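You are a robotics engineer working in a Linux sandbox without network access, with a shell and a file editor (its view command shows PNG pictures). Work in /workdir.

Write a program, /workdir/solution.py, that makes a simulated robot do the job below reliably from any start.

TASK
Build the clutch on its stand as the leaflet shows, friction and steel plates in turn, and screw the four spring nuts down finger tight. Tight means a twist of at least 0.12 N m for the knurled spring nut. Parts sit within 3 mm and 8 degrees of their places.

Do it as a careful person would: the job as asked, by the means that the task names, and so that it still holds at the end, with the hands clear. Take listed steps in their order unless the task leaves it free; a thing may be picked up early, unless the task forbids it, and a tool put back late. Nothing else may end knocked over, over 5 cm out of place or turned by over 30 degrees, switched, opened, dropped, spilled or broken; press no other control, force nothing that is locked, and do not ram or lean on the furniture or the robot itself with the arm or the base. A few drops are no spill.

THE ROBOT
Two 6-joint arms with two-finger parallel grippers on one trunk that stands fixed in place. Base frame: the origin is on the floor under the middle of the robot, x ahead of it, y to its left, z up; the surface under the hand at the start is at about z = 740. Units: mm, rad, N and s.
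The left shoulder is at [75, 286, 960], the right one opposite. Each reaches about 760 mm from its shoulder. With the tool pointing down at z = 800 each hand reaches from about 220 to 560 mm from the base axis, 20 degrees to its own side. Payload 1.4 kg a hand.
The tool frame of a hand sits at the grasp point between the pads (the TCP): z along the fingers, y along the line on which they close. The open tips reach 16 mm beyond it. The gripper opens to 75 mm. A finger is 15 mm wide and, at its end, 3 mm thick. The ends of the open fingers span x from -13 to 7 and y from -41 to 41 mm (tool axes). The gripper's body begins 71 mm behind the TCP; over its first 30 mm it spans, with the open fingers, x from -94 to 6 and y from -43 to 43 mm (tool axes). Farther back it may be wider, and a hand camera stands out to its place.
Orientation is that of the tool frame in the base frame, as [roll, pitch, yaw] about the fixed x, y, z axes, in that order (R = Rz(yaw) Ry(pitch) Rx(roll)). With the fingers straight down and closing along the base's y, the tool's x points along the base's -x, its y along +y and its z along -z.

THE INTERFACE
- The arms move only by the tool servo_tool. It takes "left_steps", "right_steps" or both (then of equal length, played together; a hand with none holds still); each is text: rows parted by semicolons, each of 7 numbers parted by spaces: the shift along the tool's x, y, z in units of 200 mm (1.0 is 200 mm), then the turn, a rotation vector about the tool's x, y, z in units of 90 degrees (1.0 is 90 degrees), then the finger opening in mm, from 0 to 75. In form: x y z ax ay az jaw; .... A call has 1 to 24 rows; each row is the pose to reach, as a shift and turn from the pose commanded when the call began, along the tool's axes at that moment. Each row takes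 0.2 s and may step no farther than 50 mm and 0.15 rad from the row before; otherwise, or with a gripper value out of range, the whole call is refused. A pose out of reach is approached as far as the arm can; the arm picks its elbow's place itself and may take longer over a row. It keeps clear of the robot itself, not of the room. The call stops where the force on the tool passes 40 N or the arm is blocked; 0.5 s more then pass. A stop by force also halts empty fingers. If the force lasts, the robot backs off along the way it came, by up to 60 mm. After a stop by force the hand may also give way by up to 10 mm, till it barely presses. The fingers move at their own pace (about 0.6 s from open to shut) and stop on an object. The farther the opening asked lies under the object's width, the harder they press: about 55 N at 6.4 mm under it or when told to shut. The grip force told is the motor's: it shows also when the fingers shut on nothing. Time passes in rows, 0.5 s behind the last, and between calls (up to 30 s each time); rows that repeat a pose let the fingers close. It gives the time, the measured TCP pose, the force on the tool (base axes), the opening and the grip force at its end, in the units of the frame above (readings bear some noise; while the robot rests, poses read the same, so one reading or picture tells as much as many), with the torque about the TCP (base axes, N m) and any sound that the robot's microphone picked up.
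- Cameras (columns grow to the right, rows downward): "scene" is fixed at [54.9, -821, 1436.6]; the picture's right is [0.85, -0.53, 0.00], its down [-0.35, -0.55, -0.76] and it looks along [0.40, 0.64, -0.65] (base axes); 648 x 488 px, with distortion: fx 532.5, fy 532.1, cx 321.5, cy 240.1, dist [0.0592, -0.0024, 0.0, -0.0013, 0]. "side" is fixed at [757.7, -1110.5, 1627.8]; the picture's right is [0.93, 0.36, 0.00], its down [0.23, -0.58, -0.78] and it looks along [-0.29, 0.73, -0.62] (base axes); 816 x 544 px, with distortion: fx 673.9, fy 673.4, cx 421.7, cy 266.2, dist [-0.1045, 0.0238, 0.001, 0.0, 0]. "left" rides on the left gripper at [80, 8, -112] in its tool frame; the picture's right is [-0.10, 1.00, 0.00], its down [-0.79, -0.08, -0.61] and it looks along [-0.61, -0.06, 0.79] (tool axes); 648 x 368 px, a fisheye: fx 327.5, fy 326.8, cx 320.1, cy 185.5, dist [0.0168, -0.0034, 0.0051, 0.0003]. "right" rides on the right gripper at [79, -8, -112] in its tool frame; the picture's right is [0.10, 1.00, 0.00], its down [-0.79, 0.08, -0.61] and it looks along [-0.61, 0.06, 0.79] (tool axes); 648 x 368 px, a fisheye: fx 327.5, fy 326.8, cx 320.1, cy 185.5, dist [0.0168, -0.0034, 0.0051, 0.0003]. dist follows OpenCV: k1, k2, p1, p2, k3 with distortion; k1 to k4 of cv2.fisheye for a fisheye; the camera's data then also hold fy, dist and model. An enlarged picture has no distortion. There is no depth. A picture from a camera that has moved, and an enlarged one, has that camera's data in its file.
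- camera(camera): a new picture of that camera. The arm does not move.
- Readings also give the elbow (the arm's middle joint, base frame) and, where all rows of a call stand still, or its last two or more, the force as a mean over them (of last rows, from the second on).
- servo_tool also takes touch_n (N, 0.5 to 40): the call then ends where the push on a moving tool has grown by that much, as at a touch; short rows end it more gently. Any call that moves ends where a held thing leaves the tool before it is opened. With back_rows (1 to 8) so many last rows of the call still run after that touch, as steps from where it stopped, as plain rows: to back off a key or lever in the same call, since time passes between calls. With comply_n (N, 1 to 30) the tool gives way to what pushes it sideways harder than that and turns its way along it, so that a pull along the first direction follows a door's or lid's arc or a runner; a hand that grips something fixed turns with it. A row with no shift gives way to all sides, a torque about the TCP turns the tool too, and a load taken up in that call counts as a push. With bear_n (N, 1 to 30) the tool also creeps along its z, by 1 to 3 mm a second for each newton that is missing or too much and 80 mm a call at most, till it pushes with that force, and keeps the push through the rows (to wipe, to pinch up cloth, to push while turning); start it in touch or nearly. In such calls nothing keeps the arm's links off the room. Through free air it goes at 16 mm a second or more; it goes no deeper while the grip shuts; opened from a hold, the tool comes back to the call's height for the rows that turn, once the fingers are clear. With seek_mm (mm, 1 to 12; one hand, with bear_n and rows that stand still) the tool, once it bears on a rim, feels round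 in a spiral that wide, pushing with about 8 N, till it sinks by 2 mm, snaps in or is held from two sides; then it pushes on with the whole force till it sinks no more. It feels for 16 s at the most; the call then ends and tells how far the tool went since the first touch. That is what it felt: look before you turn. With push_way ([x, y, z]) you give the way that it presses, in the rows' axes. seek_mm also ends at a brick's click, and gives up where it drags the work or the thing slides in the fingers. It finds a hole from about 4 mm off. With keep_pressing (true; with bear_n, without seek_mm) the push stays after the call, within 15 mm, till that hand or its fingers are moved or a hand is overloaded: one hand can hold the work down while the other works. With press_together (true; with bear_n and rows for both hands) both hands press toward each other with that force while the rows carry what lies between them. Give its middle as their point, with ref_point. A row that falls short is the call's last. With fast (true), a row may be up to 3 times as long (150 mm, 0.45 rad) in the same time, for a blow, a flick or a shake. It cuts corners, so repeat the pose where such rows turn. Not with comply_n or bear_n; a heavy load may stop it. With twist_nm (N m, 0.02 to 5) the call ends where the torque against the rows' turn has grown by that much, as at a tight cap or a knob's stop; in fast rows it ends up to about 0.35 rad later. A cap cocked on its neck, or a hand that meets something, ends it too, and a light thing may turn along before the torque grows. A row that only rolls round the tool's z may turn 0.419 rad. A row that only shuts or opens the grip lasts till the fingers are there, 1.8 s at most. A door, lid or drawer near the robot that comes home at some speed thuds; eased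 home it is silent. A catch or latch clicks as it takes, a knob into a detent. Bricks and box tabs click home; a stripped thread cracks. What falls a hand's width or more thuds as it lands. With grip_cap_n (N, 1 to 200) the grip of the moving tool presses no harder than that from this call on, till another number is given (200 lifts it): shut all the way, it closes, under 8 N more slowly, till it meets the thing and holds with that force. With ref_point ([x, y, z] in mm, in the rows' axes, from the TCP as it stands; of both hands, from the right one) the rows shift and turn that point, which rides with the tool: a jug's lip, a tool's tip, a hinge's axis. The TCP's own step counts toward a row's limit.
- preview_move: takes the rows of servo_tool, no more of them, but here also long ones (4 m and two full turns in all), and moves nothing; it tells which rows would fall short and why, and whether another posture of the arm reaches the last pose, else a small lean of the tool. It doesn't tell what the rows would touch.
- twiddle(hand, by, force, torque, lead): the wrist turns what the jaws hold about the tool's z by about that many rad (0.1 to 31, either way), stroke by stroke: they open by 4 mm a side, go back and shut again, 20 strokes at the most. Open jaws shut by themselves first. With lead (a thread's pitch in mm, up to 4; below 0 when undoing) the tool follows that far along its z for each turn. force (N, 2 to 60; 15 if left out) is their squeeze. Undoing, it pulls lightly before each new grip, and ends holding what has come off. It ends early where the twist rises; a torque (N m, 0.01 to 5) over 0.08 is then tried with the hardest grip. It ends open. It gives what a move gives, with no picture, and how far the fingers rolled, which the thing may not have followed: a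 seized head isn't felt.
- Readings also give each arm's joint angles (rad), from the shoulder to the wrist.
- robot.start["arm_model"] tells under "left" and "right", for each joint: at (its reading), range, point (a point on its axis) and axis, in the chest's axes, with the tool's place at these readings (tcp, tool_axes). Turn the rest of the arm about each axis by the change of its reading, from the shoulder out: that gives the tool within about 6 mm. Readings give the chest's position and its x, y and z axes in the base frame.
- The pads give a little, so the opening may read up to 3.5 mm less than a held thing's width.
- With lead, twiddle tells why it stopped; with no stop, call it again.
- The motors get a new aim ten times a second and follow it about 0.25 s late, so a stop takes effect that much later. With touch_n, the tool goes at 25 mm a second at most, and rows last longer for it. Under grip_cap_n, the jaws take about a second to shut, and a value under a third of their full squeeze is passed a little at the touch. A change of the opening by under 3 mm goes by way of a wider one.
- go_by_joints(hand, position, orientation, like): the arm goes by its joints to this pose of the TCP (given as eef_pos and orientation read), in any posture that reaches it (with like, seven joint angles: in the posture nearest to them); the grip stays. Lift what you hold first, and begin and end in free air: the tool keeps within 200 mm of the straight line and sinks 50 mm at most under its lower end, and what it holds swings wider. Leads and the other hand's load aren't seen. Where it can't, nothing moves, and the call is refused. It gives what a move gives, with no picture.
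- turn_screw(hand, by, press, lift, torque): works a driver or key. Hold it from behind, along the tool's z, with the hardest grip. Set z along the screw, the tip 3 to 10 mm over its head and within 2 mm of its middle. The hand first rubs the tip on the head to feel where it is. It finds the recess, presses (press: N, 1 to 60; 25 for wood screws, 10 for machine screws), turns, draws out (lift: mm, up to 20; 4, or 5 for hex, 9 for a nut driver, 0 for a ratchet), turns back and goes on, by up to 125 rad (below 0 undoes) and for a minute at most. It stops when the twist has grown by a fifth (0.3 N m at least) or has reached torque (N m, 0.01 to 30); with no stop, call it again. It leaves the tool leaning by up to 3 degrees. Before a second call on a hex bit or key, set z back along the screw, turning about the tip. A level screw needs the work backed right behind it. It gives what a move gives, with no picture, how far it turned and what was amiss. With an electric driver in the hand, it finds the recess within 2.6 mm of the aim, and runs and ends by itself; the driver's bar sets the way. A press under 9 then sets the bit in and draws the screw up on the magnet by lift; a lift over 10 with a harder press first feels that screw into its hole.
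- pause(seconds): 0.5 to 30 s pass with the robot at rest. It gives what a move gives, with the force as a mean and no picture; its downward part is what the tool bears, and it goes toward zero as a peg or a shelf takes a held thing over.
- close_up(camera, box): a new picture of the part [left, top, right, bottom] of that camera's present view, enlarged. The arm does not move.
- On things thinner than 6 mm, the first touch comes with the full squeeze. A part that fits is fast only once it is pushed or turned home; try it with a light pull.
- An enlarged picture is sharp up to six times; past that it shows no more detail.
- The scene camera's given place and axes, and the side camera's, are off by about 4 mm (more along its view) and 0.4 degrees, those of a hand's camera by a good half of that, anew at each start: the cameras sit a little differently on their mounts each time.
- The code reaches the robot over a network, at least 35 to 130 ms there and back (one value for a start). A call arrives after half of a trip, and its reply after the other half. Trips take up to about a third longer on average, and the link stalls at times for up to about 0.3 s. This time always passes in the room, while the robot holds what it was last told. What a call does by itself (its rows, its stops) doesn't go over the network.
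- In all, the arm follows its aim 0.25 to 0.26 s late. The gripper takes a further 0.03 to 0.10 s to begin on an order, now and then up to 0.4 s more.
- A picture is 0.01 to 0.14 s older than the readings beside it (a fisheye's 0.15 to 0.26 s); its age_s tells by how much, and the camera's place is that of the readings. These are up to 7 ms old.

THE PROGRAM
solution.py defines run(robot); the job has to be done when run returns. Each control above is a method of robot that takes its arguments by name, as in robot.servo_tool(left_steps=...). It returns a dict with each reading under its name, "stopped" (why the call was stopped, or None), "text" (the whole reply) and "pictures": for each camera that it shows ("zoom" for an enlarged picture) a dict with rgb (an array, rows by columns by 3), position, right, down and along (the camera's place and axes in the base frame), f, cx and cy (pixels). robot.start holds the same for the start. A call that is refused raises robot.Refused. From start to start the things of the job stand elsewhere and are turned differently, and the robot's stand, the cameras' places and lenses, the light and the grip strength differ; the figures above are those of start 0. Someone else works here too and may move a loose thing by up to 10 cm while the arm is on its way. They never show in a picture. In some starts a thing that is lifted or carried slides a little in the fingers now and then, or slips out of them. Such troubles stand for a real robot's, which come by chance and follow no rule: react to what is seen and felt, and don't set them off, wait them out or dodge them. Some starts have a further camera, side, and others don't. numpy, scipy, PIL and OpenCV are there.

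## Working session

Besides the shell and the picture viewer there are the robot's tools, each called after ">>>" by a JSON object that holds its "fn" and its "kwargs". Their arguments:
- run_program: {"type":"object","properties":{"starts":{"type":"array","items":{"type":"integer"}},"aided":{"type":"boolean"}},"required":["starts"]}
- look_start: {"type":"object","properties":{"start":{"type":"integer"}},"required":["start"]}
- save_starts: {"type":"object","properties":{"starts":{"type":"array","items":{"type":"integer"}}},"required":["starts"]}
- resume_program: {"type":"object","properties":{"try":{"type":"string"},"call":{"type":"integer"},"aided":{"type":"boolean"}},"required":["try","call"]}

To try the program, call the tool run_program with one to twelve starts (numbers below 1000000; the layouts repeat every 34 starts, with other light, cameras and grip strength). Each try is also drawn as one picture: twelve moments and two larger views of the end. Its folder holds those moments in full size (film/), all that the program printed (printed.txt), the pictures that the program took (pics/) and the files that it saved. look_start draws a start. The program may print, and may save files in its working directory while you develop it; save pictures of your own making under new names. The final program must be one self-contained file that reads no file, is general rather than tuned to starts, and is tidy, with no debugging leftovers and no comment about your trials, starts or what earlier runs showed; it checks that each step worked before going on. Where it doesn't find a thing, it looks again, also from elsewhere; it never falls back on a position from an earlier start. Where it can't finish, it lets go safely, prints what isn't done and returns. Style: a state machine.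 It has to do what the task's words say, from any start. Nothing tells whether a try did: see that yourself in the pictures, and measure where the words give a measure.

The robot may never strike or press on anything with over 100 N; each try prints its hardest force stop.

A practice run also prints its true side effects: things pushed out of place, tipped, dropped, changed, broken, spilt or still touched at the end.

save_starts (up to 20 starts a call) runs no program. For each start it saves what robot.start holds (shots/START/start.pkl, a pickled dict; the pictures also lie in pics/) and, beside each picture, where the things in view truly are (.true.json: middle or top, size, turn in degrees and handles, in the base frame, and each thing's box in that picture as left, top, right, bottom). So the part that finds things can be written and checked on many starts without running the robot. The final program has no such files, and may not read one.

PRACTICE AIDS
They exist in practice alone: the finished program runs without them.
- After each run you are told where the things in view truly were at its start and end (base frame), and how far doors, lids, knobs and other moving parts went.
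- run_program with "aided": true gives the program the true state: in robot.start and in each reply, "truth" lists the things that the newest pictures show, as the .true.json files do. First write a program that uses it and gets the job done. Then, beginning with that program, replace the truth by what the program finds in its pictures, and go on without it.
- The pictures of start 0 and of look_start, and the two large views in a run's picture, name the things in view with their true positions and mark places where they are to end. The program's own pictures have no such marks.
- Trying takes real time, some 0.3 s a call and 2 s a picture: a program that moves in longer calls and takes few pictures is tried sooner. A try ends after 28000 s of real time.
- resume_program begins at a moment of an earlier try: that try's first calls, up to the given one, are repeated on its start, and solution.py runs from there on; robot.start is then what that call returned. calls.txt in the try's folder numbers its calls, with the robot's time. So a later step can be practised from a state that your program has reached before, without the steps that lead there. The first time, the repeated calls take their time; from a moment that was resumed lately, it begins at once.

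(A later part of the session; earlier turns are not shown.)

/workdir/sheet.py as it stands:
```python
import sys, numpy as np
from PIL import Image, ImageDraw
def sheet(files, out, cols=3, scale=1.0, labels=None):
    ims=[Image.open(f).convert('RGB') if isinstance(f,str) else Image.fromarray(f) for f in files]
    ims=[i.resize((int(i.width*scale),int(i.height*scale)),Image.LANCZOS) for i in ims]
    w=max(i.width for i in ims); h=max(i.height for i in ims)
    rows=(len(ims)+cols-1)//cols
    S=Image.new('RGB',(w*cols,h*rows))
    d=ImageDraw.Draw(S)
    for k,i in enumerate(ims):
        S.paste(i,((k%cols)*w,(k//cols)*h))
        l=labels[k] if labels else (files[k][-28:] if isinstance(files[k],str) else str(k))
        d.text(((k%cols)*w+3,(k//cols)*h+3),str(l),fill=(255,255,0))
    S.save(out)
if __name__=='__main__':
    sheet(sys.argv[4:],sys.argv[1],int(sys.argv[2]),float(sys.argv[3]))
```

View /workdir/v/s.png

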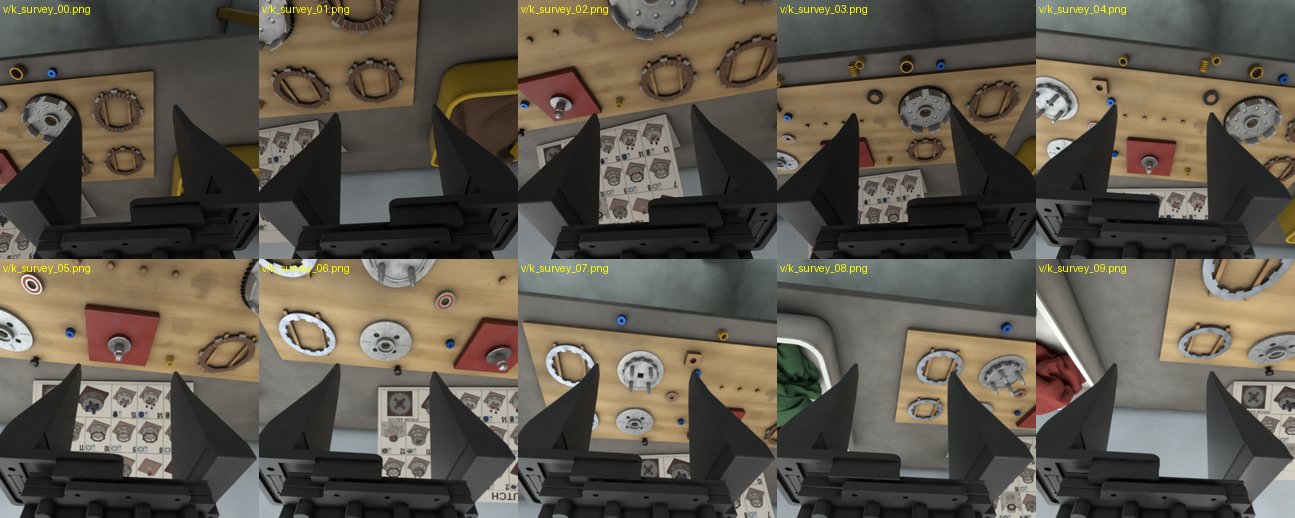

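>>> {"fn": "run_program", "kwargs": {"starts": [2,3,4,5,8,13,17,20,23,29,31], "aided": true}}

```text
start 2: the program ran to its end; ended at 80 s after 65 calls; force stops 0; side effects: none; picture: runs/031_start2/film.png
truly, at the start (base frame, mm): bronze bush middle [363.0, -153.0, 759.0], turned 131.0 degrees; clutch basket middle [357.0, 155.0, 764.0], turned -90.0 degrees; thrust washer middle [313.0, 52.0, 758.0], turned -90.0 degrees; clutch hub middle [326.0, -247.0, 776.0], turned -178.0 degrees; friction plate middle [513.0, 155.0, 758.0], turned -90.0 degrees; steel plate middle [513.0, -420.0, 758.0], turned -90.0 degrees; friction plate middle [513.0, 300.0, 758.0], turned -90.0 degrees; steel plate middle [357.0, -420.0, 758.0], turned -90.0 degrees; friction plate middle [357.0, 300.0, 758.0], turned -90.0 degrees; pressure plate middle [532.0, -271.0, 759.0], turned -164.0 degrees; release bearing middle [252.0, -160.0, 744.0], turned 169.0 degrees; clutch spring middle [413.0, -52.0, 760.0], turned -32.0 degrees; clutch spring middle [367.0, -92.0, 760.0], turned 92.0 degrees; clutch spring middle [296.0, -110.0, 760.0], turned 22.0 degrees; clutch spring middle [604.0, -366.0, 750.0], turned -169.0 degrees; lifter pin middle [646.0, -78.0, 748.0], turned 93.0 degrees
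truly, at the end (base frame, mm): bronze bush middle [363.0, -153.0, 759.0], turned 131.0 degrees; clutch basket middle [357.0, 155.0, 764.0], turned -90.0 degrees; thrust washer middle [313.0, 52.0, 758.0], turned -90.0 degrees; clutch hub middle [326.0, -247.0, 776.0], turned -178.0 degrees; friction plate middle [513.0, 155.0, 758.0], turned -90.0 degrees; steel plate middle [513.0, -420.0, 758.0], turned -90.0 degrees; friction plate middle [513.0, 300.0, 758.0], turned -90.0 degrees; steel plate middle [357.0, -420.0, 758.0], turned -90.0 degrees; friction plate middle [357.0, 300.0, 758.0], turned -90.0 degrees; pressure plate middle [532.0, -271.0, 759.0], turned -164.0 degrees; release bearing middle [252.0, -160.0, 744.0], turned 169.0 degrees; clutch spring middle [413.0, -52.0, 760.0], turned -32.0 degrees; clutch spring middle [367.0, -92.0, 760.0], turned 92.0 degrees; clutch spring middle [296.0, -110.0, 760.0], turned 22.0 degrees; clutch spring middle [604.0, -366.0, 750.0], turned -169.0 degrees; lifter pin middle [646.0, -78.0, 748.0], turned 93.0 degrees
[True, True]
found [506.1 -62.2 765.4   0.    0.   -0.7] 5
[503.4 -62.3 766.8   0.    0.    0.1] 11 [array([ 0.2, -0.4,  0.3, -0.7,  1.4, -1.1, -0.7, -0.2,  0.1]), array([-0.7,  0. , -0.4,  1.1, -1.2,  0.3,  0.7,  0.2, -0.1])] 48 55.8 83.73325061798096
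off [ 3.4 -2.3  0.8]
65 80.3 111.40191721916199

start 3: the program ran to its end; ended at 80 s after 65 calls; force stops 0; side effects: none; picture: runs/031_start3/film.png
truly, at the start (base frame, mm): bronze bush middle [396.0, -143.0, 759.0], turned 9.0 degrees; clutch basket middle [357.0, 55.0, 764.0], turned -90.0 degrees; thrust washer middle [313.0, -48.0, 758.0], turned -90.0 degrees; clutch hub middle [341.0, -394.0, 776.0], turned -80.0 degrees; friction plate middle [513.0, 55.0, 758.0], turned -90.0 degrees; steel plate middle [513.0, -520.0, 758.0], turned -90.0 degrees; friction plate middle [513.0, 200.0, 758.0], turned -90.0 degrees; steel plate middle [357.0, -520.0, 758.0], turned -90.0 degrees; friction plate middle [357.0, 200.0, 758.0], turned -90.0 degrees; pressure plate middle [490.0, -288.0, 759.0], turned 175.0 degrees; release bearing middle [271.0, -508.0, 752.0], turned 163.0 degrees; clutch spring middle [254.0, -1.0, 750.0], turned 63.0 degrees; clutch spring middle [253.0, 31.0, 750.0], turned -68.0 degrees; clutch spring middle [253.0, 71.0, 750.0], turned 13.0 degrees; clutch spring middle [577.0, -334.0, 760.0], turned 8.0 degrees; lifter pin middle [382.0, -277.0, 760.0], turned 70.0 degrees
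truly, at the end (base frame, mm): bronze bush middle [396.0, -143.0, 759.0], turned 9.0 degrees; clutch basket middle [357.0, 55.0, 764.0], turned -90.0 degrees; thrust washer middle [313.0, -48.0, 758.0], turned -90.0 degrees; clutch hub middle [341.0, -394.0, 776.0], turned -80.0 degrees; friction plate middle [513.0, 55.0, 758.0], turned -90.0 degrees; steel plate middle [513.0, -520.0, 758.0], turned -90.0 degrees; friction plate middle [513.0, 200.0, 758.0], turned -90.0 degrees; steel plate middle [357.0, -520.0, 758.0], turned -90.0 degrees; friction plate middle [357.0, 200.0, 758.0], turned -90.0 degrees; pressure plate middle [490.0, -288.0, 759.0], turned 175.0 degrees; release bearing middle [271.0, -508.0, 752.0], turned 163.0 degrees; clutch spring middle [254.0, -1.0, 750.0], turned 63.0 degrees; clutch spring middle [253.0, 31.0, 750.0], turned -68.0 degrees; clutch spring middle [253.0, 71.0, 750.0], turned 13.0 degrees; clutch spring middle [577.0, -334.0, 760.0], turned 8.0 degrees; lifter pin middle [382.0, -277.0, 760.0], turned 70.0 degrees
[True, True]
found [ 520.3 -179.4  789.6    0.     0.     2.3] 5
[ 488.  -161.5  768.2    0.     0.     0.4] 11 [array([ 0.6, -0.5,  0.3,  2.9,  2.4, -0.6, -0.9,  0.7,  0.2]), array([-0.6,  0.4, -0.1,  4.5, -0.4, -2.6,  0.9, -0.7, -0.2])] 48 57.5 84.67416000366211
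off [-12.   -1.5   2.2]
65 79.5 112.74993991851807

start 4: the program ran to its end; ended at 77 s after 65 calls; force stops 0; side effects: none; picture: runs/031_start4/film.png
truly, at the start (base frame, mm): bronze bush middle [264.0, -219.0, 754.0], turned 95.0 degrees; clutch basket middle [357.0, 105.0, 764.0], turned -90.0 degrees; thrust washer middle [313.0, 2.0, 758.0], turned -90.0 degrees; clutch hub middle [291.0, -327.0, 776.0], turned 145.0 degrees; friction plate middle [513.0, 105.0, 758.0], turned -90.0 degrees; steel plate middle [513.0, -470.0, 758.0], turned -90.0 degrees; friction plate middle [513.0, 250.0, 758.0], turned -90.0 degrees; steel plate middle [357.0, -470.0, 758.0], turned -90.0 degrees; friction plate middle [357.0, 250.0, 758.0], turned -90.0 degrees; pressure plate middle [494.0, -297.0, 759.0], turned 87.0 degrees; release bearing middle [471.0, -18.0, 754.0], turned -131.0 degrees; clutch spring middle [260.0, 151.0, 750.0], turned 95.0 degrees; clutch spring middle [390.0, -124.0, 760.0], turned 8.0 degrees; clutch spring middle [245.0, 24.0, 750.0], turned -149.0 degrees; clutch spring middle [289.0, -155.0, 760.0], turned -64.0 degrees; lifter pin middle [555.0, -213.0, 760.0], turned 16.0 degrees
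truly, at the end (base frame, mm): bronze bush middle [264.0, -219.0, 754.0], turned 95.0 degrees; clutch basket middle [357.0, 105.0, 764.0], turned -90.0 degrees; thrust washer middle [313.0, 2.0, 758.0], turned -90.0 degrees; clutch hub middle [291.0, -327.0, 776.0], turned 145.0 degrees; friction plate middle [513.0, 105.0, 758.0], turned -90.0 degrees; steel plate middle [513.0, -470.0, 758.0], turned -90.0 degrees; friction plate middle [513.0, 250.0, 758.0], turned -90.0 degrees; steel plate middle [357.0, -470.0, 758.0], turned -90.0 degrees; friction plate middle [357.0, 250.0, 758.0], turned -90.0 degrees; pressure plate middle [494.0, -297.0, 759.0], turned 87.0 degrees; release bearing middle [471.0, -18.0, 754.0], turned -131.0 degrees; clutch spring middle [260.0, 151.0, 750.0], turned 95.0 degrees; clutch spring middle [390.0, -124.0, 760.0], turned 8.0 degrees; clutch spring middle [245.0, 24.0, 750.0], turned -149.0 degrees; clutch spring middle [289.0, -155.0, 760.0], turned -64.0 degrees; lifter pin middle [555.0, -213.0, 760.0], turned 16.0 degrees
[True, True]
found [496.3 -90.  747.9   0.    0.    1.4] 5
[ 515.  -115.4  764.8    0.     0.    -0.6] 11 [array([-0.6, -0.3, -0. , -2.4,  0.6, -0.2,  0.3, -0.5,  0.2]), array([-0.1, -0.1,  0.2, -3.7, -1. , -1.8, -0.3,  0.5, -0.2])] 48 55.3 80.18327355384827
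off [15.  -5.4 -1.2]
65 77.3 105.929203748703

start 5: the program ran to its end; ended at 73 s after 63 calls; force stops 0; side effects: none; picture: runs/031_start5/film.png
truly, at the start (base frame, mm): bronze bush middle [387.0, -57.0, 759.0], turned 54.0 degrees; clutch basket middle [307.0, 55.0, 764.0], turned -90.0 degrees; thrust washer middle [263.0, -48.0, 758.0], turned -90.0 degrees; clutch hub middle [307.0, -375.0, 776.0], turned -90.0 degrees; friction plate middle [463.0, 55.0, 758.0], turned -90.0 degrees; steel plate middle [463.0, -520.0, 758.0], turned -90.0 degrees; friction plate middle [463.0, 200.0, 758.0], turned -90.0 degrees; steel plate middle [307.0, -520.0, 758.0], turned -90.0 degrees; friction plate middle [307.0, 200.0, 758.0], turned -90.0 degrees; pressure plate middle [466.0, -395.0, 759.0], turned 171.0 degrees; release bearing middle [222.0, -427.0, 752.0], turned 118.0 degrees; clutch spring middle [210.0, 57.0, 750.0], turned -101.0 degrees; clutch spring middle [206.0, -336.0, 747.0], turned 91.0 degrees; clutch spring middle [531.0, -75.0, 760.0], turned 51.0 degrees; clutch spring middle [489.0, -252.0, 760.0], turned 117.0 degrees; lifter pin middle [404.0, -287.0, 760.0], turned -121.0 degrees
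truly, at the end (base frame, mm): bronze bush middle [387.0, -57.0, 759.0], turned 54.0 degrees; clutch basket middle [307.0, 55.0, 764.0], turned -90.0 degrees; thrust washer middle [263.0, -48.0, 758.0], turned -90.0 degrees; clutch hub middle [307.0, -375.0, 776.0], turned -90.0 degrees; friction plate middle [463.0, 55.0, 758.0], turned -90.0 degrees; steel plate middle [463.0, -520.0, 758.0], turned -90.0 degrees; friction plate middle [463.0, 200.0, 758.0], turned -90.0 degrees; steel plate middle [307.0, -520.0, 758.0], turned -90.0 degrees; friction plate middle [307.0, 200.0, 758.0], turned -90.0 degrees; pressure plate middle [466.0, -395.0, 759.0], turned 171.0 degrees; release bearing middle [222.0, -427.0, 752.0], turned 118.0 degrees; clutch spring middle [210.0, 57.0, 750.0], turned -101.0 degrees; clutch spring middle [206.0, -336.0, 747.0], turned 91.0 degrees; clutch spring middle [531.0, -75.0, 760.0], turned 51.0 degrees; clutch spring middle [489.0, -252.0, 760.0], turned 117.0 degrees; lifter pin middle [404.0, -287.0, 760.0], turned -121.0 degrees
[True, True]
found [ 456.1 -155.3  761.8    0.     0.     4.3] 5
[ 460.  -159.5  762.7    0.     0.     0.1] 11 [array([ 0.4, -0.6,  1. , -3.2,  1.5,  0.5, -0. ,  0.9,  0.4]), array([ 0.4,  0.4, -0.1, -2.1,  1.6, -4.8,  0. , -0.9, -0.4])] 48 55.4 75.41140151023865
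off [10.   0.5 -3.3]
no look clutch spring [220.   57.5 746.7] no clear pose within reach
63 72.9 96.84673619270325

start 8: the program ran to its end; ended at 77 s after 65 calls; force stops 0; side effects: none; picture: runs/031_start8/film.png
truly, at the start (base frame, mm): bronze bush middle [564.0, 123.0, 752.0], turned -88.0 degrees; clutch basket middle [330.0, 55.0, 764.0], turned -94.0 degrees; thrust washer middle [263.0, -48.0, 758.0], turned -90.0 degrees; clutch hub middle [290.0, -338.0, 776.0], turned -84.0 degrees; friction plate middle [463.0, 55.0, 758.0], turned -90.0 degrees; steel plate middle [463.0, -520.0, 758.0], turned -90.0 degrees; friction plate middle [463.0, 200.0, 758.0], turned -90.0 degrees; steel plate middle [307.0, -520.0, 758.0], turned -90.0 degrees; friction plate middle [307.0, 200.0, 758.0], turned -90.0 degrees; pressure plate middle [243.0, -151.0, 759.0], turned -89.0 degrees; release bearing middle [321.0, -251.0, 754.0], turned 84.0 degrees; clutch spring middle [323.0, -201.0, 760.0], turned 39.0 degrees; clutch spring middle [207.0, -283.0, 750.0], turned -18.0 degrees; clutch spring middle [380.0, -246.0, 760.0], turned -26.0 degrees; clutch spring middle [446.0, -297.0, 760.0], turned -150.0 degrees; lifter pin middle [492.0, -371.0, 760.0], turned 75.0 degrees
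truly, at the end (base frame, mm): bronze bush middle [564.0, 123.0, 752.0], turned -88.0 degrees; clutch basket middle [330.0, 55.0, 764.0], turned -94.0 degrees; thrust washer middle [263.0, -48.0, 758.0], turned -90.0 degrees; clutch hub middle [290.0, -338.0, 776.0], turned -84.0 degrees; friction plate middle [463.0, 55.0, 758.0], turned -90.0 degrees; steel plate middle [463.0, -520.0, 758.0], turned -90.0 degrees; friction plate middle [463.0, 200.0, 758.0], turned -90.0 degrees; steel plate middle [307.0, -520.0, 758.0], turned -90.0 degrees; friction plate middle [307.0, 200.0, 758.0], turned -90.0 degrees; pressure plate middle [243.0, -151.0, 759.0], turned -89.0 degrees; release bearing middle [321.0, -251.0, 754.0], turned 84.0 degrees; clutch spring middle [323.0, -201.0, 760.0], turned 39.0 degrees; clutch spring middle [207.0, -283.0, 750.0], turned -18.0 degrees; clutch spring middle [380.0, -246.0, 760.0], turned -26.0 degrees; clutch spring middle [446.0, -297.0, 760.0], turned -150.0 degrees; lifter pin middle [492.0, -371.0, 760.0], turned 75.0 degrees
[True, True]
found [ 445.5 -165.7  766.9    0.     0.    -2.4] 5
[ 457.1 -158.2  763.5    0.     0.     0.3] 11 [array([ 0. , -0.4,  0.9, -2.6,  0.2,  2. , -0.6, -0.4,  0.9]), array([-0.8,  0.5,  0.1,  0.4,  0.4,  1.7,  0.6,  0.4, -0.9])] 48 56.3 81.2309353351593
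off [ 7.1  1.8 -2.5]
65 76.9 105.77503371238708

start 13: the program ran to its end; ended at 83 s after 71 calls; force stops 0; side effects: none; picture: runs/031_start13/film.png
truly, at the start (base frame, mm): bronze bush middle [251.0, 219.0, 752.0], turned -93.0 degrees; clutch basket middle [357.0, 155.0, 764.0], turned -90.0 degrees; thrust washer middle [313.0, 52.0, 758.0], turned -90.0 degrees; clutch hub middle [357.0, -275.0, 776.0], turned -90.0 degrees; friction plate middle [513.0, 155.0, 758.0], turned -90.0 degrees; steel plate middle [513.0, -420.0, 758.0], turned -90.0 degrees; friction plate middle [513.0, 300.0, 758.0], turned -90.0 degrees; steel plate middle [357.0, -420.0, 758.0], turned -90.0 degrees; friction plate middle [357.0, 300.0, 758.0], turned -90.0 degrees; pressure plate middle [525.0, -278.0, 759.0], turned 37.0 degrees; release bearing middle [542.0, -172.0, 754.0], turned 84.0 degrees; clutch spring middle [324.0, -126.0, 760.0], turned -43.0 degrees; clutch spring middle [263.0, -66.0, 750.0], turned -133.0 degrees; clutch spring middle [418.0, -201.0, 760.0], turned 75.0 degrees; clutch spring middle [444.0, 63.0, 760.0], turned -131.0 degrees; lifter pin middle [357.0, -26.0, 760.0], turned 147.0 degrees
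truly, at the end (base frame, mm): bronze bush middle [251.0, 219.0, 752.0], turned -93.0 degrees; clutch basket middle [357.0, 155.0, 764.0], turned -90.0 degrees; thrust washer middle [313.0, 52.0, 758.0], turned -90.0 degrees; clutch hub middle [357.0, -275.0, 776.0], turned -90.0 degrees; friction plate middle [513.0, 155.0, 758.0], turned -90.0 degrees; steel plate middle [513.0, -420.0, 758.0], turned -90.0 degrees; friction plate middle [513.0, 300.0, 758.0], turned -90.0 degrees; steel plate middle [357.0, -420.0, 758.0], turned -90.0 degrees; friction plate middle [357.0, 300.0, 758.0], turned -90.0 degrees; pressure plate middle [525.0, -278.0, 759.0], turned 37.0 degrees; release bearing middle [542.0, -172.0, 754.0], turned 84.0 degrees; clutch spring middle [324.0, -126.0, 760.0], turned -43.0 degrees; clutch spring middle [263.0, -66.0, 750.0], turned -133.0 degrees; clutch spring middle [338.0, -177.0, 760.0], turned 76.0 degrees; clutch spring middle [444.0, 63.0, 760.0], turned -131.0 degrees; lifter pin middle [357.0, -26.0, 760.0], turned 147.0 degrees
[True, True]
found [507.6 -76.7 775.9   0.    0.    0.2] 5
[509.  -42.8 766.5   0.    0.    2.5] 14 [array([ 2.1, -0.5, -0.1, -4.1,  0.5, -0.5, -1.8,  0.1,  0.6]), array([-2.5,  0.5, -0.5,  3.1,  0.6, -0.3,  1.8, -0.1, -0.6])] 54 62.2 86.61707878112793
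off [ 9.  17.2  0.5]
71 82.8 107.8539810180664

start 17: the program ran to its end; ended at 82 s after 65 calls; force stops 0; side effects: none; picture: runs/031_start17/film.png
truly, at the start (base frame, mm): bronze bush middle [314.0, -212.0, 753.0], turned -72.0 degrees; clutch basket middle [407.0, 105.0, 764.0], turned -90.0 degrees; thrust washer middle [363.0, 2.0, 758.0], turned -90.0 degrees; clutch hub middle [407.0, -325.0, 776.0], turned -90.0 degrees; friction plate middle [563.0, 105.0, 758.0], turned -90.0 degrees; steel plate middle [563.0, -470.0, 758.0], turned -90.0 degrees; friction plate middle [563.0, 250.0, 758.0], turned -90.0 degrees; steel plate middle [407.0, -470.0, 758.0], turned -90.0 degrees; friction plate middle [407.0, 250.0, 758.0], turned -90.0 degrees; pressure plate middle [542.0, -329.0, 759.0], turned -15.0 degrees; release bearing middle [322.0, -323.0, 752.0], turned 7.0 degrees; clutch spring middle [640.0, 116.0, 760.0], turned -99.0 degrees; clutch spring middle [668.0, -236.0, 747.0], turned -91.0 degrees; clutch spring middle [417.0, -191.0, 760.0], turned 85.0 degrees; clutch spring middle [494.0, 7.0, 760.0], turned -107.0 degrees; lifter pin middle [359.0, -141.0, 760.0], turned 92.0 degrees
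truly, at the end (base frame, mm): bronze bush middle [314.0, -212.0, 753.0], turned -72.0 degrees; clutch basket middle [407.0, 105.0, 764.0], turned -90.0 degrees; thrust washer middle [363.0, 2.0, 758.0], turned -90.0 degrees; clutch hub middle [407.0, -325.0, 776.0], turned -90.0 degrees; friction plate middle [563.0, 105.0, 758.0], turned -90.0 degrees; steel plate middle [563.0, -470.0, 758.0], turned -90.0 degrees; friction plate middle [563.0, 250.0, 758.0], turned -90.0 degrees; steel plate middle [407.0, -470.0, 758.0], turned -90.0 degrees; friction plate middle [407.0, 250.0, 758.0], turned -90.0 degrees; pressure plate middle [542.0, -329.0, 759.0], turned -15.0 degrees; release bearing middle [322.0, -323.0, 752.0], turned 7.0 degrees; clutch spring middle [640.0, 116.0, 760.0], turned -99.0 degrees; clutch spring middle [668.0, -236.0, 747.0], turned -91.0 degrees; clutch spring middle [417.0, -191.0, 760.0], turned 85.0 degrees; clutch spring middle [494.0, 7.0, 760.0], turned -107.0 degrees; lifter pin middle [359.0, -141.0, 760.0], turned 92.0 degrees
[True, True]
found [ 546.7 -106.4  756.     0.     0.    -0. ] 5
[ 557.1 -112.   764.8    0.     0.     0.2] 11 [array([-0.4,  0.1, -0.2, -0.7, -0. , -1.4,  0.4,  0.3,  0. ]), array([ 0.1, -0.1,  0.1, -1.4,  0.7,  0.4, -0.4, -0.3, -0. ])] 48 57.2 74.40831184387207
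off [ 7.1 -2.  -1.2]
65 81.7 100.50937032699585

start 20: the program crashed; ended at 24 s after 20 calls; force stops 0; side effects: none; picture: runs/031_start20/film.png
truly, at the start (base frame, mm): bronze bush middle [355.0, -343.0, 752.0], turned -92.0 degrees; clutch basket middle [457.0, -45.0, 764.0], turned -90.0 degrees; thrust washer middle [413.0, -148.0, 758.0], turned -90.0 degrees; clutch hub middle [392.0, -479.0, 776.0], turned 38.0 degrees; friction plate middle [613.0, -45.0, 758.0], turned -90.0 degrees; steel plate middle [613.0, -620.0, 758.0], turned -90.0 degrees; friction plate middle [613.0, 100.0, 758.0], turned -90.0 degrees; steel plate middle [457.0, -620.0, 758.0], turned -90.0 degrees; friction plate middle [457.0, 100.0, 758.0], turned -90.0 degrees; pressure plate middle [594.0, -443.0, 759.0], turned -58.0 degrees; release bearing middle [424.0, -710.0, 750.0], turned -156.0 degrees; clutch spring middle [432.0, -224.0, 760.0], turned -67.0 degrees; clutch spring middle [578.0, -347.0, 760.0], turned -124.0 degrees; clutch spring middle [365.0, -11.0, 750.0], turned 74.0 degrees; clutch spring middle [387.0, -250.0, 760.0], turned -61.0 degrees; lifter pin middle [458.0, -144.0, 760.0], turned 9.0 degrees
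truly, at the end (base frame, mm): bronze bush middle [355.0, -343.0, 752.0], turned -92.0 degrees; clutch basket middle [457.0, -45.0, 764.0], turned -90.0 degrees; thrust washer middle [413.0, -148.0, 758.0], turned -90.0 degrees; clutch hub middle [392.0, -479.0, 776.0], turned 38.0 degrees; friction plate middle [613.0, -45.0, 758.0], turned -90.0 degrees; steel plate middle [613.0, -620.0, 758.0], turned -90.0 degrees; friction plate middle [613.0, 100.0, 758.0], turned -90.0 degrees; steel plate middle [457.0, -620.0, 758.0], turned -90.0 degrees; friction plate middle [457.0, 100.0, 758.0], turned -90.0 degrees; pressure plate middle [594.0, -443.0, 759.0], turned -58.0 degrees; release bearing middle [424.0, -710.0, 750.0], turned -156.0 degrees; clutch spring middle [432.0, -224.0, 760.0], turned -67.0 degrees; clutch spring middle [578.0, -347.0, 760.0], turned -124.0 degrees; clutch spring middle [365.0, -11.0, 750.0], turned 74.0 degrees; clutch spring middle [387.0, -250.0, 760.0], turned -61.0 degrees; lifter pin middle [458.0, -144.0, 760.0], turned 9.0 degrees
[True, True]
found [ 579.4 -262.5  769.2    0.     0.     0.2] 5
  [20] stopped: stopped in row 20 (left hand): the arm was blocked; the commanded pose is now the measured one
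Traceback (most recent call last):
  File "solution.py", line 1041, in run
    g.use(arm); g.calibrate(); S=g.room.stand[:3,3]; g.room.leaflet=S[0]+150
    ~~~~~^^^^^
  File "solution.py", line 918, in use
    self.go(hand_pose((200, 560 * side, 1000), 60 * side))
    ~~~~~~~^^^^^^^^^^^^^^^^^^^^^^^^^^^^^^^^^^^^^^^^^^^^^^^
  File "solution.py", line 912, in go
    self.arm.rush(self.room.route(self.arm, goal, self.points(jaw)), jaw)
    ~~~~~~~~~~~~~^^^^^^^^^^^^^^^^^^^^^^^^^^^^^^^^^^^^^^^^^^^^^^^^^^^^^^^^
  File "solution.py", line 614, in rush
    self.move(np.repeat(path + self.sag + ways * self.FRICTION, 2, axis=0), jaw)
    ~~~~~~~~~^^^^^^^^^^^^^^^^^^^^^^^^^^^^^^^^^^^^^^^^^^^^^^^^^^^^^^^^^^^^^^^^^^^
  File "solution.py", line 600, in move
    raise Trouble(stopped)
<run_path>.Trouble: stopped in row 20 (left hand): the arm was blocked; the commanded pose is now the measured one

start 23: the program crashed; ended at 28 s after 22 calls; force stops 1, the hardest at 40 N; side effects: none; picture: runs/031_start23/film.png
truly, at the start (base frame, mm): bronze bush middle [228.0, -408.0, 759.0], turned 102.0 degrees; clutch basket middle [263.0, -40.0, 764.0], turned -14.0 degrees; thrust washer middle [263.0, -148.0, 758.0], turned -90.0 degrees; clutch hub middle [307.0, -475.0, 776.0], turned -90.0 degrees; friction plate middle [463.0, -45.0, 758.0], turned -90.0 degrees; steel plate middle [463.0, -620.0, 758.0], turned -90.0 degrees; friction plate middle [463.0, 100.0, 758.0], turned -90.0 degrees; steel plate middle [307.0, -620.0, 758.0], turned -90.0 degrees; friction plate middle [307.0, 100.0, 758.0], turned -90.0 degrees; pressure plate middle [490.0, -474.0, 759.0], turned -96.0 degrees; release bearing middle [444.0, -359.0, 754.0], turned -30.0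 degrees; clutch spring middle [565.0, -384.0, 747.0], turned 90.0 degrees; clutch spring middle [351.0, -189.0, 760.0], turned 171.0 degrees; clutch spring middle [396.0, -398.0, 760.0], turned 161.0 degrees; clutch spring middle [365.0, -132.0, 760.0], turned 123.0 degrees; lifter pin middle [533.0, -191.0, 760.0], turned -86.0 degrees
truly, at the end (base frame, mm): bronze bush middle [228.0, -408.0, 759.0], turned 102.0 degrees; clutch basket middle [263.0, -40.0, 764.0], turned -14.0 degrees; thrust washer middle [263.0, -148.0, 758.0], turned -90.0 degrees; clutch hub middle [307.0, -475.0, 776.0], turned -90.0 degrees; friction plate middle [463.0, -45.0, 758.0], turned -90.0 degrees; steel plate middle [463.0, -620.0, 758.0], turned -90.0 degrees; friction plate middle [463.0, 100.0, 758.0], turned -90.0 degrees; steel plate middle [307.0, -620.0, 758.0], turned -90.0 degrees; friction plate middle [307.0, 100.0, 758.0], turned -90.0 degrees; pressure plate middle [490.0, -474.0, 759.0], turned -96.0 degrees; release bearing middle [444.0, -359.0, 754.0], turned -30.0 degrees; clutch spring middle [565.0, -384.0, 747.0], turned 90.0 degrees; clutch spring middle [351.0, -189.0, 760.0], turned 171.0 degrees; clutch spring middle [396.0, -398.0, 760.0], turned 161.0 degrees; clutch spring middle [365.0, -132.0, 760.0], turned 123.0 degrees; lifter pin middle [533.0, -191.0, 760.0], turned -86.0 degrees
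[True, True]
found [ 455.3 -258.   760.9    0.     0.     2. ] 5
  [22] stopped: stopped in row 22 (left hand): the force on the tool passed its limit at 40 N (the readings are from after the stop); the commanded pose is now the measured one
Traceback (most recent call last):
  File "solution.py", line 1041, in run
    g.use(arm); g.calibrate(); S=g.room.stand[:3,3]; g.room.leaflet=S[0]+150
    ~~~~~^^^^^
  File "solution.py", line 918, in use
    self.go(hand_pose((200, 560 * side, 1000), 60 * side))
    ~~~~~~~^^^^^^^^^^^^^^^^^^^^^^^^^^^^^^^^^^^^^^^^^^^^^^^
  File "solution.py", line 912, in go
    self.arm.rush(self.room.route(self.arm, goal, self.points(jaw)), jaw)
    ~~~~~~~~~~~~~^^^^^^^^^^^^^^^^^^^^^^^^^^^^^^^^^^^^^^^^^^^^^^^^^^^^^^^^
  File "solution.py", line 614, in rush
    self.move(np.repeat(path + self.sag + ways * self.FRICTION, 2, axis=0), jaw)
    ~~~~~~~~~^^^^^^^^^^^^^^^^^^^^^^^^^^^^^^^^^^^^^^^^^^^^^^^^^^^^^^^^^^^^^^^^^^^
  File "solution.py", line 600, in move
    raise Trouble(stopped)
<run_path>.Trouble: stopped in row 22 (left hand): the force on the tool passed its limit at 40 N (the readings are from after the stop); the commanded pose is now the measured one

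start 29: the program ran to its end; ended at 77 s after 65 calls; force stops 0; side effects: none; picture: runs/031_start29/film.png
truly, at the start (base frame, mm): bronze bush middle [329.0, -88.0, 759.0], turned 90.0 degrees; clutch basket middle [407.0, 155.0, 764.0], turned -90.0 degrees; thrust washer middle [363.0, 52.0, 758.0], turned -90.0 degrees; clutch hub middle [407.0, -275.0, 776.0], turned -90.0 degrees; friction plate middle [563.0, 155.0, 758.0], turned -90.0 degrees; steel plate middle [563.0, -420.0, 758.0], turned -90.0 degrees; friction plate middle [563.0, 300.0, 758.0], turned -90.0 degrees; steel plate middle [407.0, -420.0, 758.0], turned -90.0 degrees; friction plate middle [407.0, 300.0, 758.0], turned -90.0 degrees; pressure plate middle [585.0, -209.0, 759.0], turned 22.0 degrees; release bearing middle [319.0, -398.0, 751.0], turned 95.0 degrees; clutch spring middle [298.0, 197.0, 750.0], turned -82.0 degrees; clutch spring middle [302.0, -257.0, 750.0], turned -169.0 degrees; clutch spring middle [301.0, -161.0, 747.0], turned 86.0 degrees; clutch spring middle [509.0, 76.0, 760.0], turned 52.0 degrees; lifter pin middle [298.0, -223.0, 750.0], turned -93.0 degrees
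truly, at the end (base frame, mm): bronze bush middle [329.0, -88.0, 759.0], turned 90.0 degrees; clutch basket middle [407.0, 155.0, 764.0], turned -90.0 degrees; thrust washer middle [363.0, 52.0, 758.0], turned -90.0 degrees; clutch hub middle [407.0, -275.0, 776.0], turned -90.0 degrees; friction plate middle [563.0, 155.0, 758.0], turned -90.0 degrees; steel plate middle [563.0, -420.0, 758.0], turned -90.0 degrees; friction plate middle [563.0, 300.0, 758.0], turned -90.0 degrees; steel plate middle [407.0, -420.0, 758.0], turned -90.0 degrees; friction plate middle [407.0, 300.0, 758.0], turned -90.0 degrees; pressure plate middle [585.0, -209.0, 759.0], turned 22.0 degrees; release bearing middle [319.0, -398.0, 751.0], turned 95.0 degrees; clutch spring middle [298.0, 197.0, 750.0], turned -82.0 degrees; clutch spring middle [302.0, -257.0, 750.0], turned -169.0 degrees; clutch spring middle [301.0, -161.0, 747.0], turned 86.0 degrees; clutch spring middle [509.0, 76.0, 760.0], turned 52.0 degrees; lifter pin middle [298.0, -223.0, 750.0], turned -93.0 degrees
[True, True]
found [541.9 -56.7 754.1   0.    0.   -0.4] 5
[558.1 -62.2 764.3   0.    0.   -0.7] 11 [array([-1.3,  0.1,  0.2, -0.8, -2.1,  0.2,  1. , -0.2,  0.2]), array([ 0.3, -0.2,  0.2, -2. ,  1. , -0.4, -1. ,  0.2, -0.2])] 48 54.9 84.36677384376526
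off [ 8.1 -2.2 -1.7]
65 76.8 112.39705491065979

start 31: the program ran to its end; ended at 73 s after 64 calls; force stops 0; side effects: none; picture: runs/031_start31/film.png
truly, at the start (base frame, mm): bronze bush middle [612.0, -9.0, 752.0], turned 90.0 degrees; clutch basket middle [357.0, 55.0, 764.0], turned -90.0 degrees; thrust washer middle [313.0, -48.0, 758.0], turned -90.0 degrees; clutch hub middle [300.0, -366.0, 776.0], turned -164.0 degrees; friction plate middle [513.0, 55.0, 758.0], turned -90.0 degrees; steel plate middle [513.0, -520.0, 758.0], turned -90.0 degrees; friction plate middle [513.0, 200.0, 758.0], turned -90.0 degrees; steel plate middle [357.0, -520.0, 758.0], turned -90.0 degrees; friction plate middle [357.0, 200.0, 758.0], turned -90.0 degrees; pressure plate middle [486.0, -387.0, 759.0], turned -63.0 degrees; release bearing middle [259.0, -40.0, 744.0], turned -97.0 degrees; clutch spring middle [352.0, -42.0, 760.0], turned -81.0 degrees; clutch spring middle [417.0, -98.0, 760.0], turned -66.0 degrees; clutch spring middle [534.0, -296.0, 760.0], turned 55.0 degrees; clutch spring middle [604.0, -70.0, 750.0], turned 157.0 degrees; lifter pin middle [453.0, -52.0, 760.0], turned -158.0 degrees
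truly, at the end (base frame, mm): bronze bush middle [612.0, -9.0, 752.0], turned 90.0 degrees; clutch basket middle [357.0, 55.0, 764.0], turned -90.0 degrees; thrust washer middle [313.0, -48.0, 758.0], turned -90.0 degrees; clutch hub middle [300.0, -366.0, 776.0], turned -164.0 degrees; friction plate middle [513.0, 55.0, 758.0], turned -90.0 degrees; steel plate middle [513.0, -520.0, 758.0], turned -90.0 degrees; friction plate middle [513.0, 200.0, 758.0], turned -90.0 degrees; steel plate middle [357.0, -520.0, 758.0], turned -90.0 degrees; friction plate middle [357.0, 200.0, 758.0], turned -90.0 degrees; pressure plate middle [486.0, -387.0, 759.0], turned -63.0 degrees; release bearing middle [259.0, -40.0, 744.0], turned -97.0 degrees; clutch spring middle [352.0, -42.0, 760.0], turned -81.0 degrees; clutch spring middle [417.0, -98.0, 760.0], turned -66.0 degrees; clutch spring middle [534.0, -296.0, 760.0], turned 55.0 degrees; clutch spring middle [604.0, -70.0, 750.0], turned 157.0 degrees; lifter pin middle [453.0, -52.0, 760.0], turned -158.0 degrees
[True, True]
found [ 509.3 -168.7  775.9    0.     0.     2.7] 5
[ 490.1 -164.5  766.7    0.     0.    -0.5] 11 [array([-0.2, -0.2,  0.4,  2.9,  1.4, -0.2,  0.8,  0.3, -0.1]), array([ 0.8, -0.1,  0.5,  1.2,  1.4, -3.2, -0.8, -0.3,  0.1])] 48 55.8 80.56725597381592
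off [-9.9 -4.5  0.7]
64 72.9 102.88123321533203
```

```bash
cd /workdir; ls runs | tail -12; for d in runs/03[1-9]* runs/04*; do echo $d; tail -3 $d/printed.txt | cut -c1-200; done
```

```text
030_start7
031_start13
031_start17
031_start2
031_start20
031_start23
031_start29
031_start3
031_start31
031_start4
031_start5
031_start8
runs/031_start13
[509.  -42.8 766.5   0.    0.    2.5] 14 [array([ 2.1, -0.5, -0.1, -4.1,  0.5, -0.5, -1.8,  0.1,  0.6]), array([-2.5,  0.5, -0.5,  3.1,  0.6, -0.3,  1.8, -0.1, -0.6])] 54 62.2 86.61707878112793
off [ 9.  17.2  0.5]
71 82.8 107.8539810180664
runs/031_start17
[ 557.1 -112.   764.8    0.     0.     0.2] 11 [array([-0.4,  0.1, -0.2, -0.7, -0. , -1.4,  0.4,  0.3,  0. ]), array([ 0.1, -0.1,  0.1, -1.4,  0.7,  0.4, -0.4, -0.3, -0. ])] 48 57.2 74.40831184387207
off [ 7.1 -2.  -1.2]
65 81.7 100.50937032699585
runs/031_start2
[503.4 -62.3 766.8   0.    0.    0.1] 11 [array([ 0.2, -0.4,  0.3, -0.7,  1.4, -1.1, -0.7, -0.2,  0.1]), array([-0.7,  0. , -0.4,  1.1, -1.2,  0.3,  0.7,  0.2, -0.1])] 48 55.8 83.73325061798096
off [ 3.4 -2.3  0.8]
65 80.3 111.40191721916199
runs/031_start20
  File "solution.py", line 600, in move
    raise Trouble(stopped)
<run_path>.Trouble: stopped in row 20 (left hand): the arm was blocked; the commanded pose is now the measured one
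runs/031_start23
  File "solution.py", line 600, in move
    raise Trouble(stopped)
<run_path>.Trouble: stopped in row 22 (left hand): the force on the tool passed its limit at 40 N (the readings are from after the stop); the commanded pose is now the measured one
runs/031_start29
[558.1 -62.2 764.3   0.    0.   -0.7] 11 [array([-1.3,  0.1,  0.2, -0.8, -2.1,  0.2,  1. , -0.2,  0.2]), array([ 0.3, -0.2,  0.2, -2. ,  1. , -0.4, -1. ,  0.2, -0.2])] 48 54.9 84.36677384376526
off [ 8.1 -2.2 -1.7]
65 76.8 112.39705491065979
runs/031_start3
[ 488.  -161.5  768.2    0.     0.     0.4] 11 [array([ 0.6, -0.5,  0.3,  2.9,  2.4, -0.6, -0.9,  0.7,  0.2]), array([-0.6,  0.4, -0.1,  4.5, -0.4, -2.6,  0.9, -0.7, -0.2])] 48 57.5 84.67416000366211
off [-12.   -1.5   2.2]
65 79.5 112.74993991851807
runs/031_start31
[ 490.1 -164.5  766.7    0.     0.    -0.5] 11 [array([-0.2, -0.2,  0.4,  2.9,  1.4, -0.2,  0.8,  0.3, -0.1]), array([ 0.8, -0.1,  0.5,  1.2,  1.4, -3.2, -0.8, -0.3,  0.1])] 48 55.8 80.56725597381592
off [-9.9 -4.5  0.7]
64 72.9 102.88123321533203
runs/031_start4
[ 515.  -115.4  764.8    0.     0.    -0.6] 11 [array([-0.6, -0.3, -0. , -2.4,  0.6, -0.2,  0.3, -0.5,  0.2]), array([-0.1, -0.1,  0.2, -3.7, -1. , -1.8, -0.3,  0.5, -0.2])] 48 55.3 80.18327355384827
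off [15.  -5.4 -1.2]
65 77.3 105.929203748703
runs/031_start5
off [10.   0.5 -3.3]
no look clutch spring [220.   57.5 746.7] no clear pose within reach
63 72.9 96.84673619270325
runs/031_start8
[ 457.1 -158.2  763.5    0.     0.     0.3] 11 [array([ 0. , -0.4,  0.9, -2.6,  0.2,  2. , -0.6, -0.4,  0.9]), array([-0.8,  0.5,  0.1,  0.4,  0.4,  1.7,  0.6,  0.4, -0.9])] 48 56.3 81.2309353351593
off [ 7.1  1.8 -2.5]
65 76.9 105.77503371238708
runs/04*tail: cannot open 'runs/04*/printed.txt' for reading: No such file or directory
```

View /workdir/runs/031_start23/film.png

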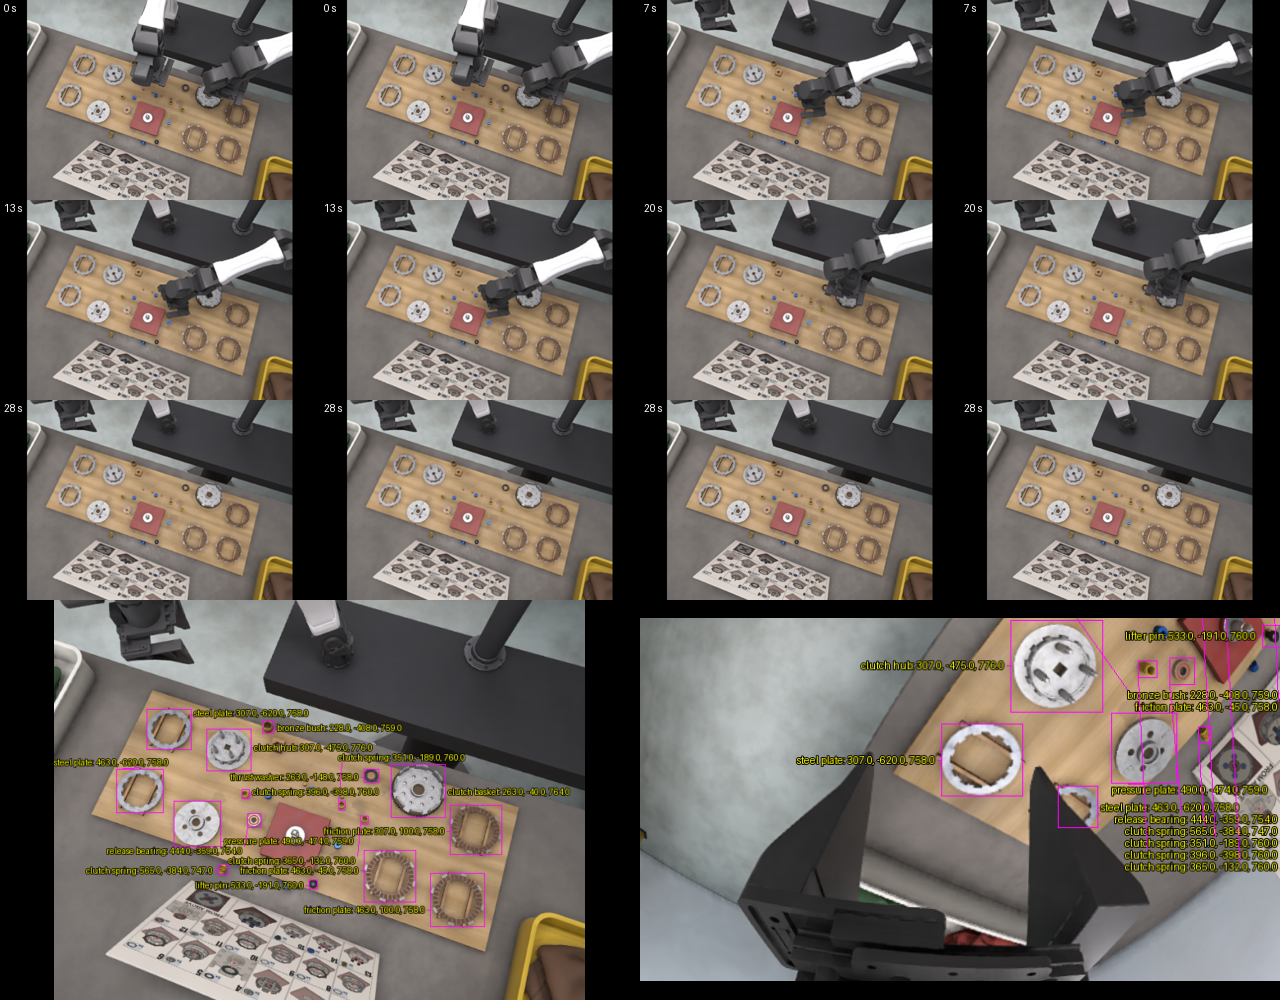

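```bash
cd /workdir; tail -3 runs/031_start23/calls.txt | cut -c1-2500; ls runs/031_start23 runs/031_start23/film
```

```text
20 22.5 s servo_tool
21 22.6 s close_up
22 27.6 s servo_tool
runs/031_start23:
calls.txt
film
film.png
pics
printed.txt
solution.py

runs/031_start23/film:
00_0s.png
01_0s.png
02_7s.png
03_7s.png
04_13s.png
05_13s.png
06_20s.png
07_20s.png
08_28s.png
09_28s.png
10_28s.png
11_28s.png
```

```bash
cd /workdir; ls shots/23/pics shots/20/pics runs/031_start23/pics | head -60; python3 sheet.py v/s.png 2 0.9 $(ls shots/23/pics/*side.png shots/20/pics/*side.png shots/23/pics/*scene.png shots/20/pics/*scene.png start0/pics/000_side.png 2>/dev/null)
```

```text
runs/031_start23/pics:
000_left.json
000_left.png
000_right.json
000_right.png
000_scene.json
000_scene.png
000_side.json
000_side.png
001_zoom.json
001_zoom.png
002_zoom.json
002_zoom.png
005_zoom.json
005_zoom.png
008_zoom.json
008_zoom.png
010_zoom.json
010_zoom.png
012_zoom.json
012_zoom.png
015_zoom.json
015_zoom.png
017_zoom.json
017_zoom.png
019_zoom.json
019_zoom.png
022_zoom.json
022_zoom.png
024_zoom.json
024_zoom.png

shots/20/pics:
000_left.json
000_left.png
000_left.true.json
000_right.json
000_right.png
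000_right.true.json
000_scene.json
000_scene.png
000_scene.true.json
000_side.json
000_side.png
000_side.true.json

shots/23/pics:
000_left.json
000_left.png
000_left.true.json
000_right.json
000_right.png
000_right.true.json
000_scene.json
000_scene.png
000_scene.true.json
000_side.json
000_side.png
000_side.true.json
```

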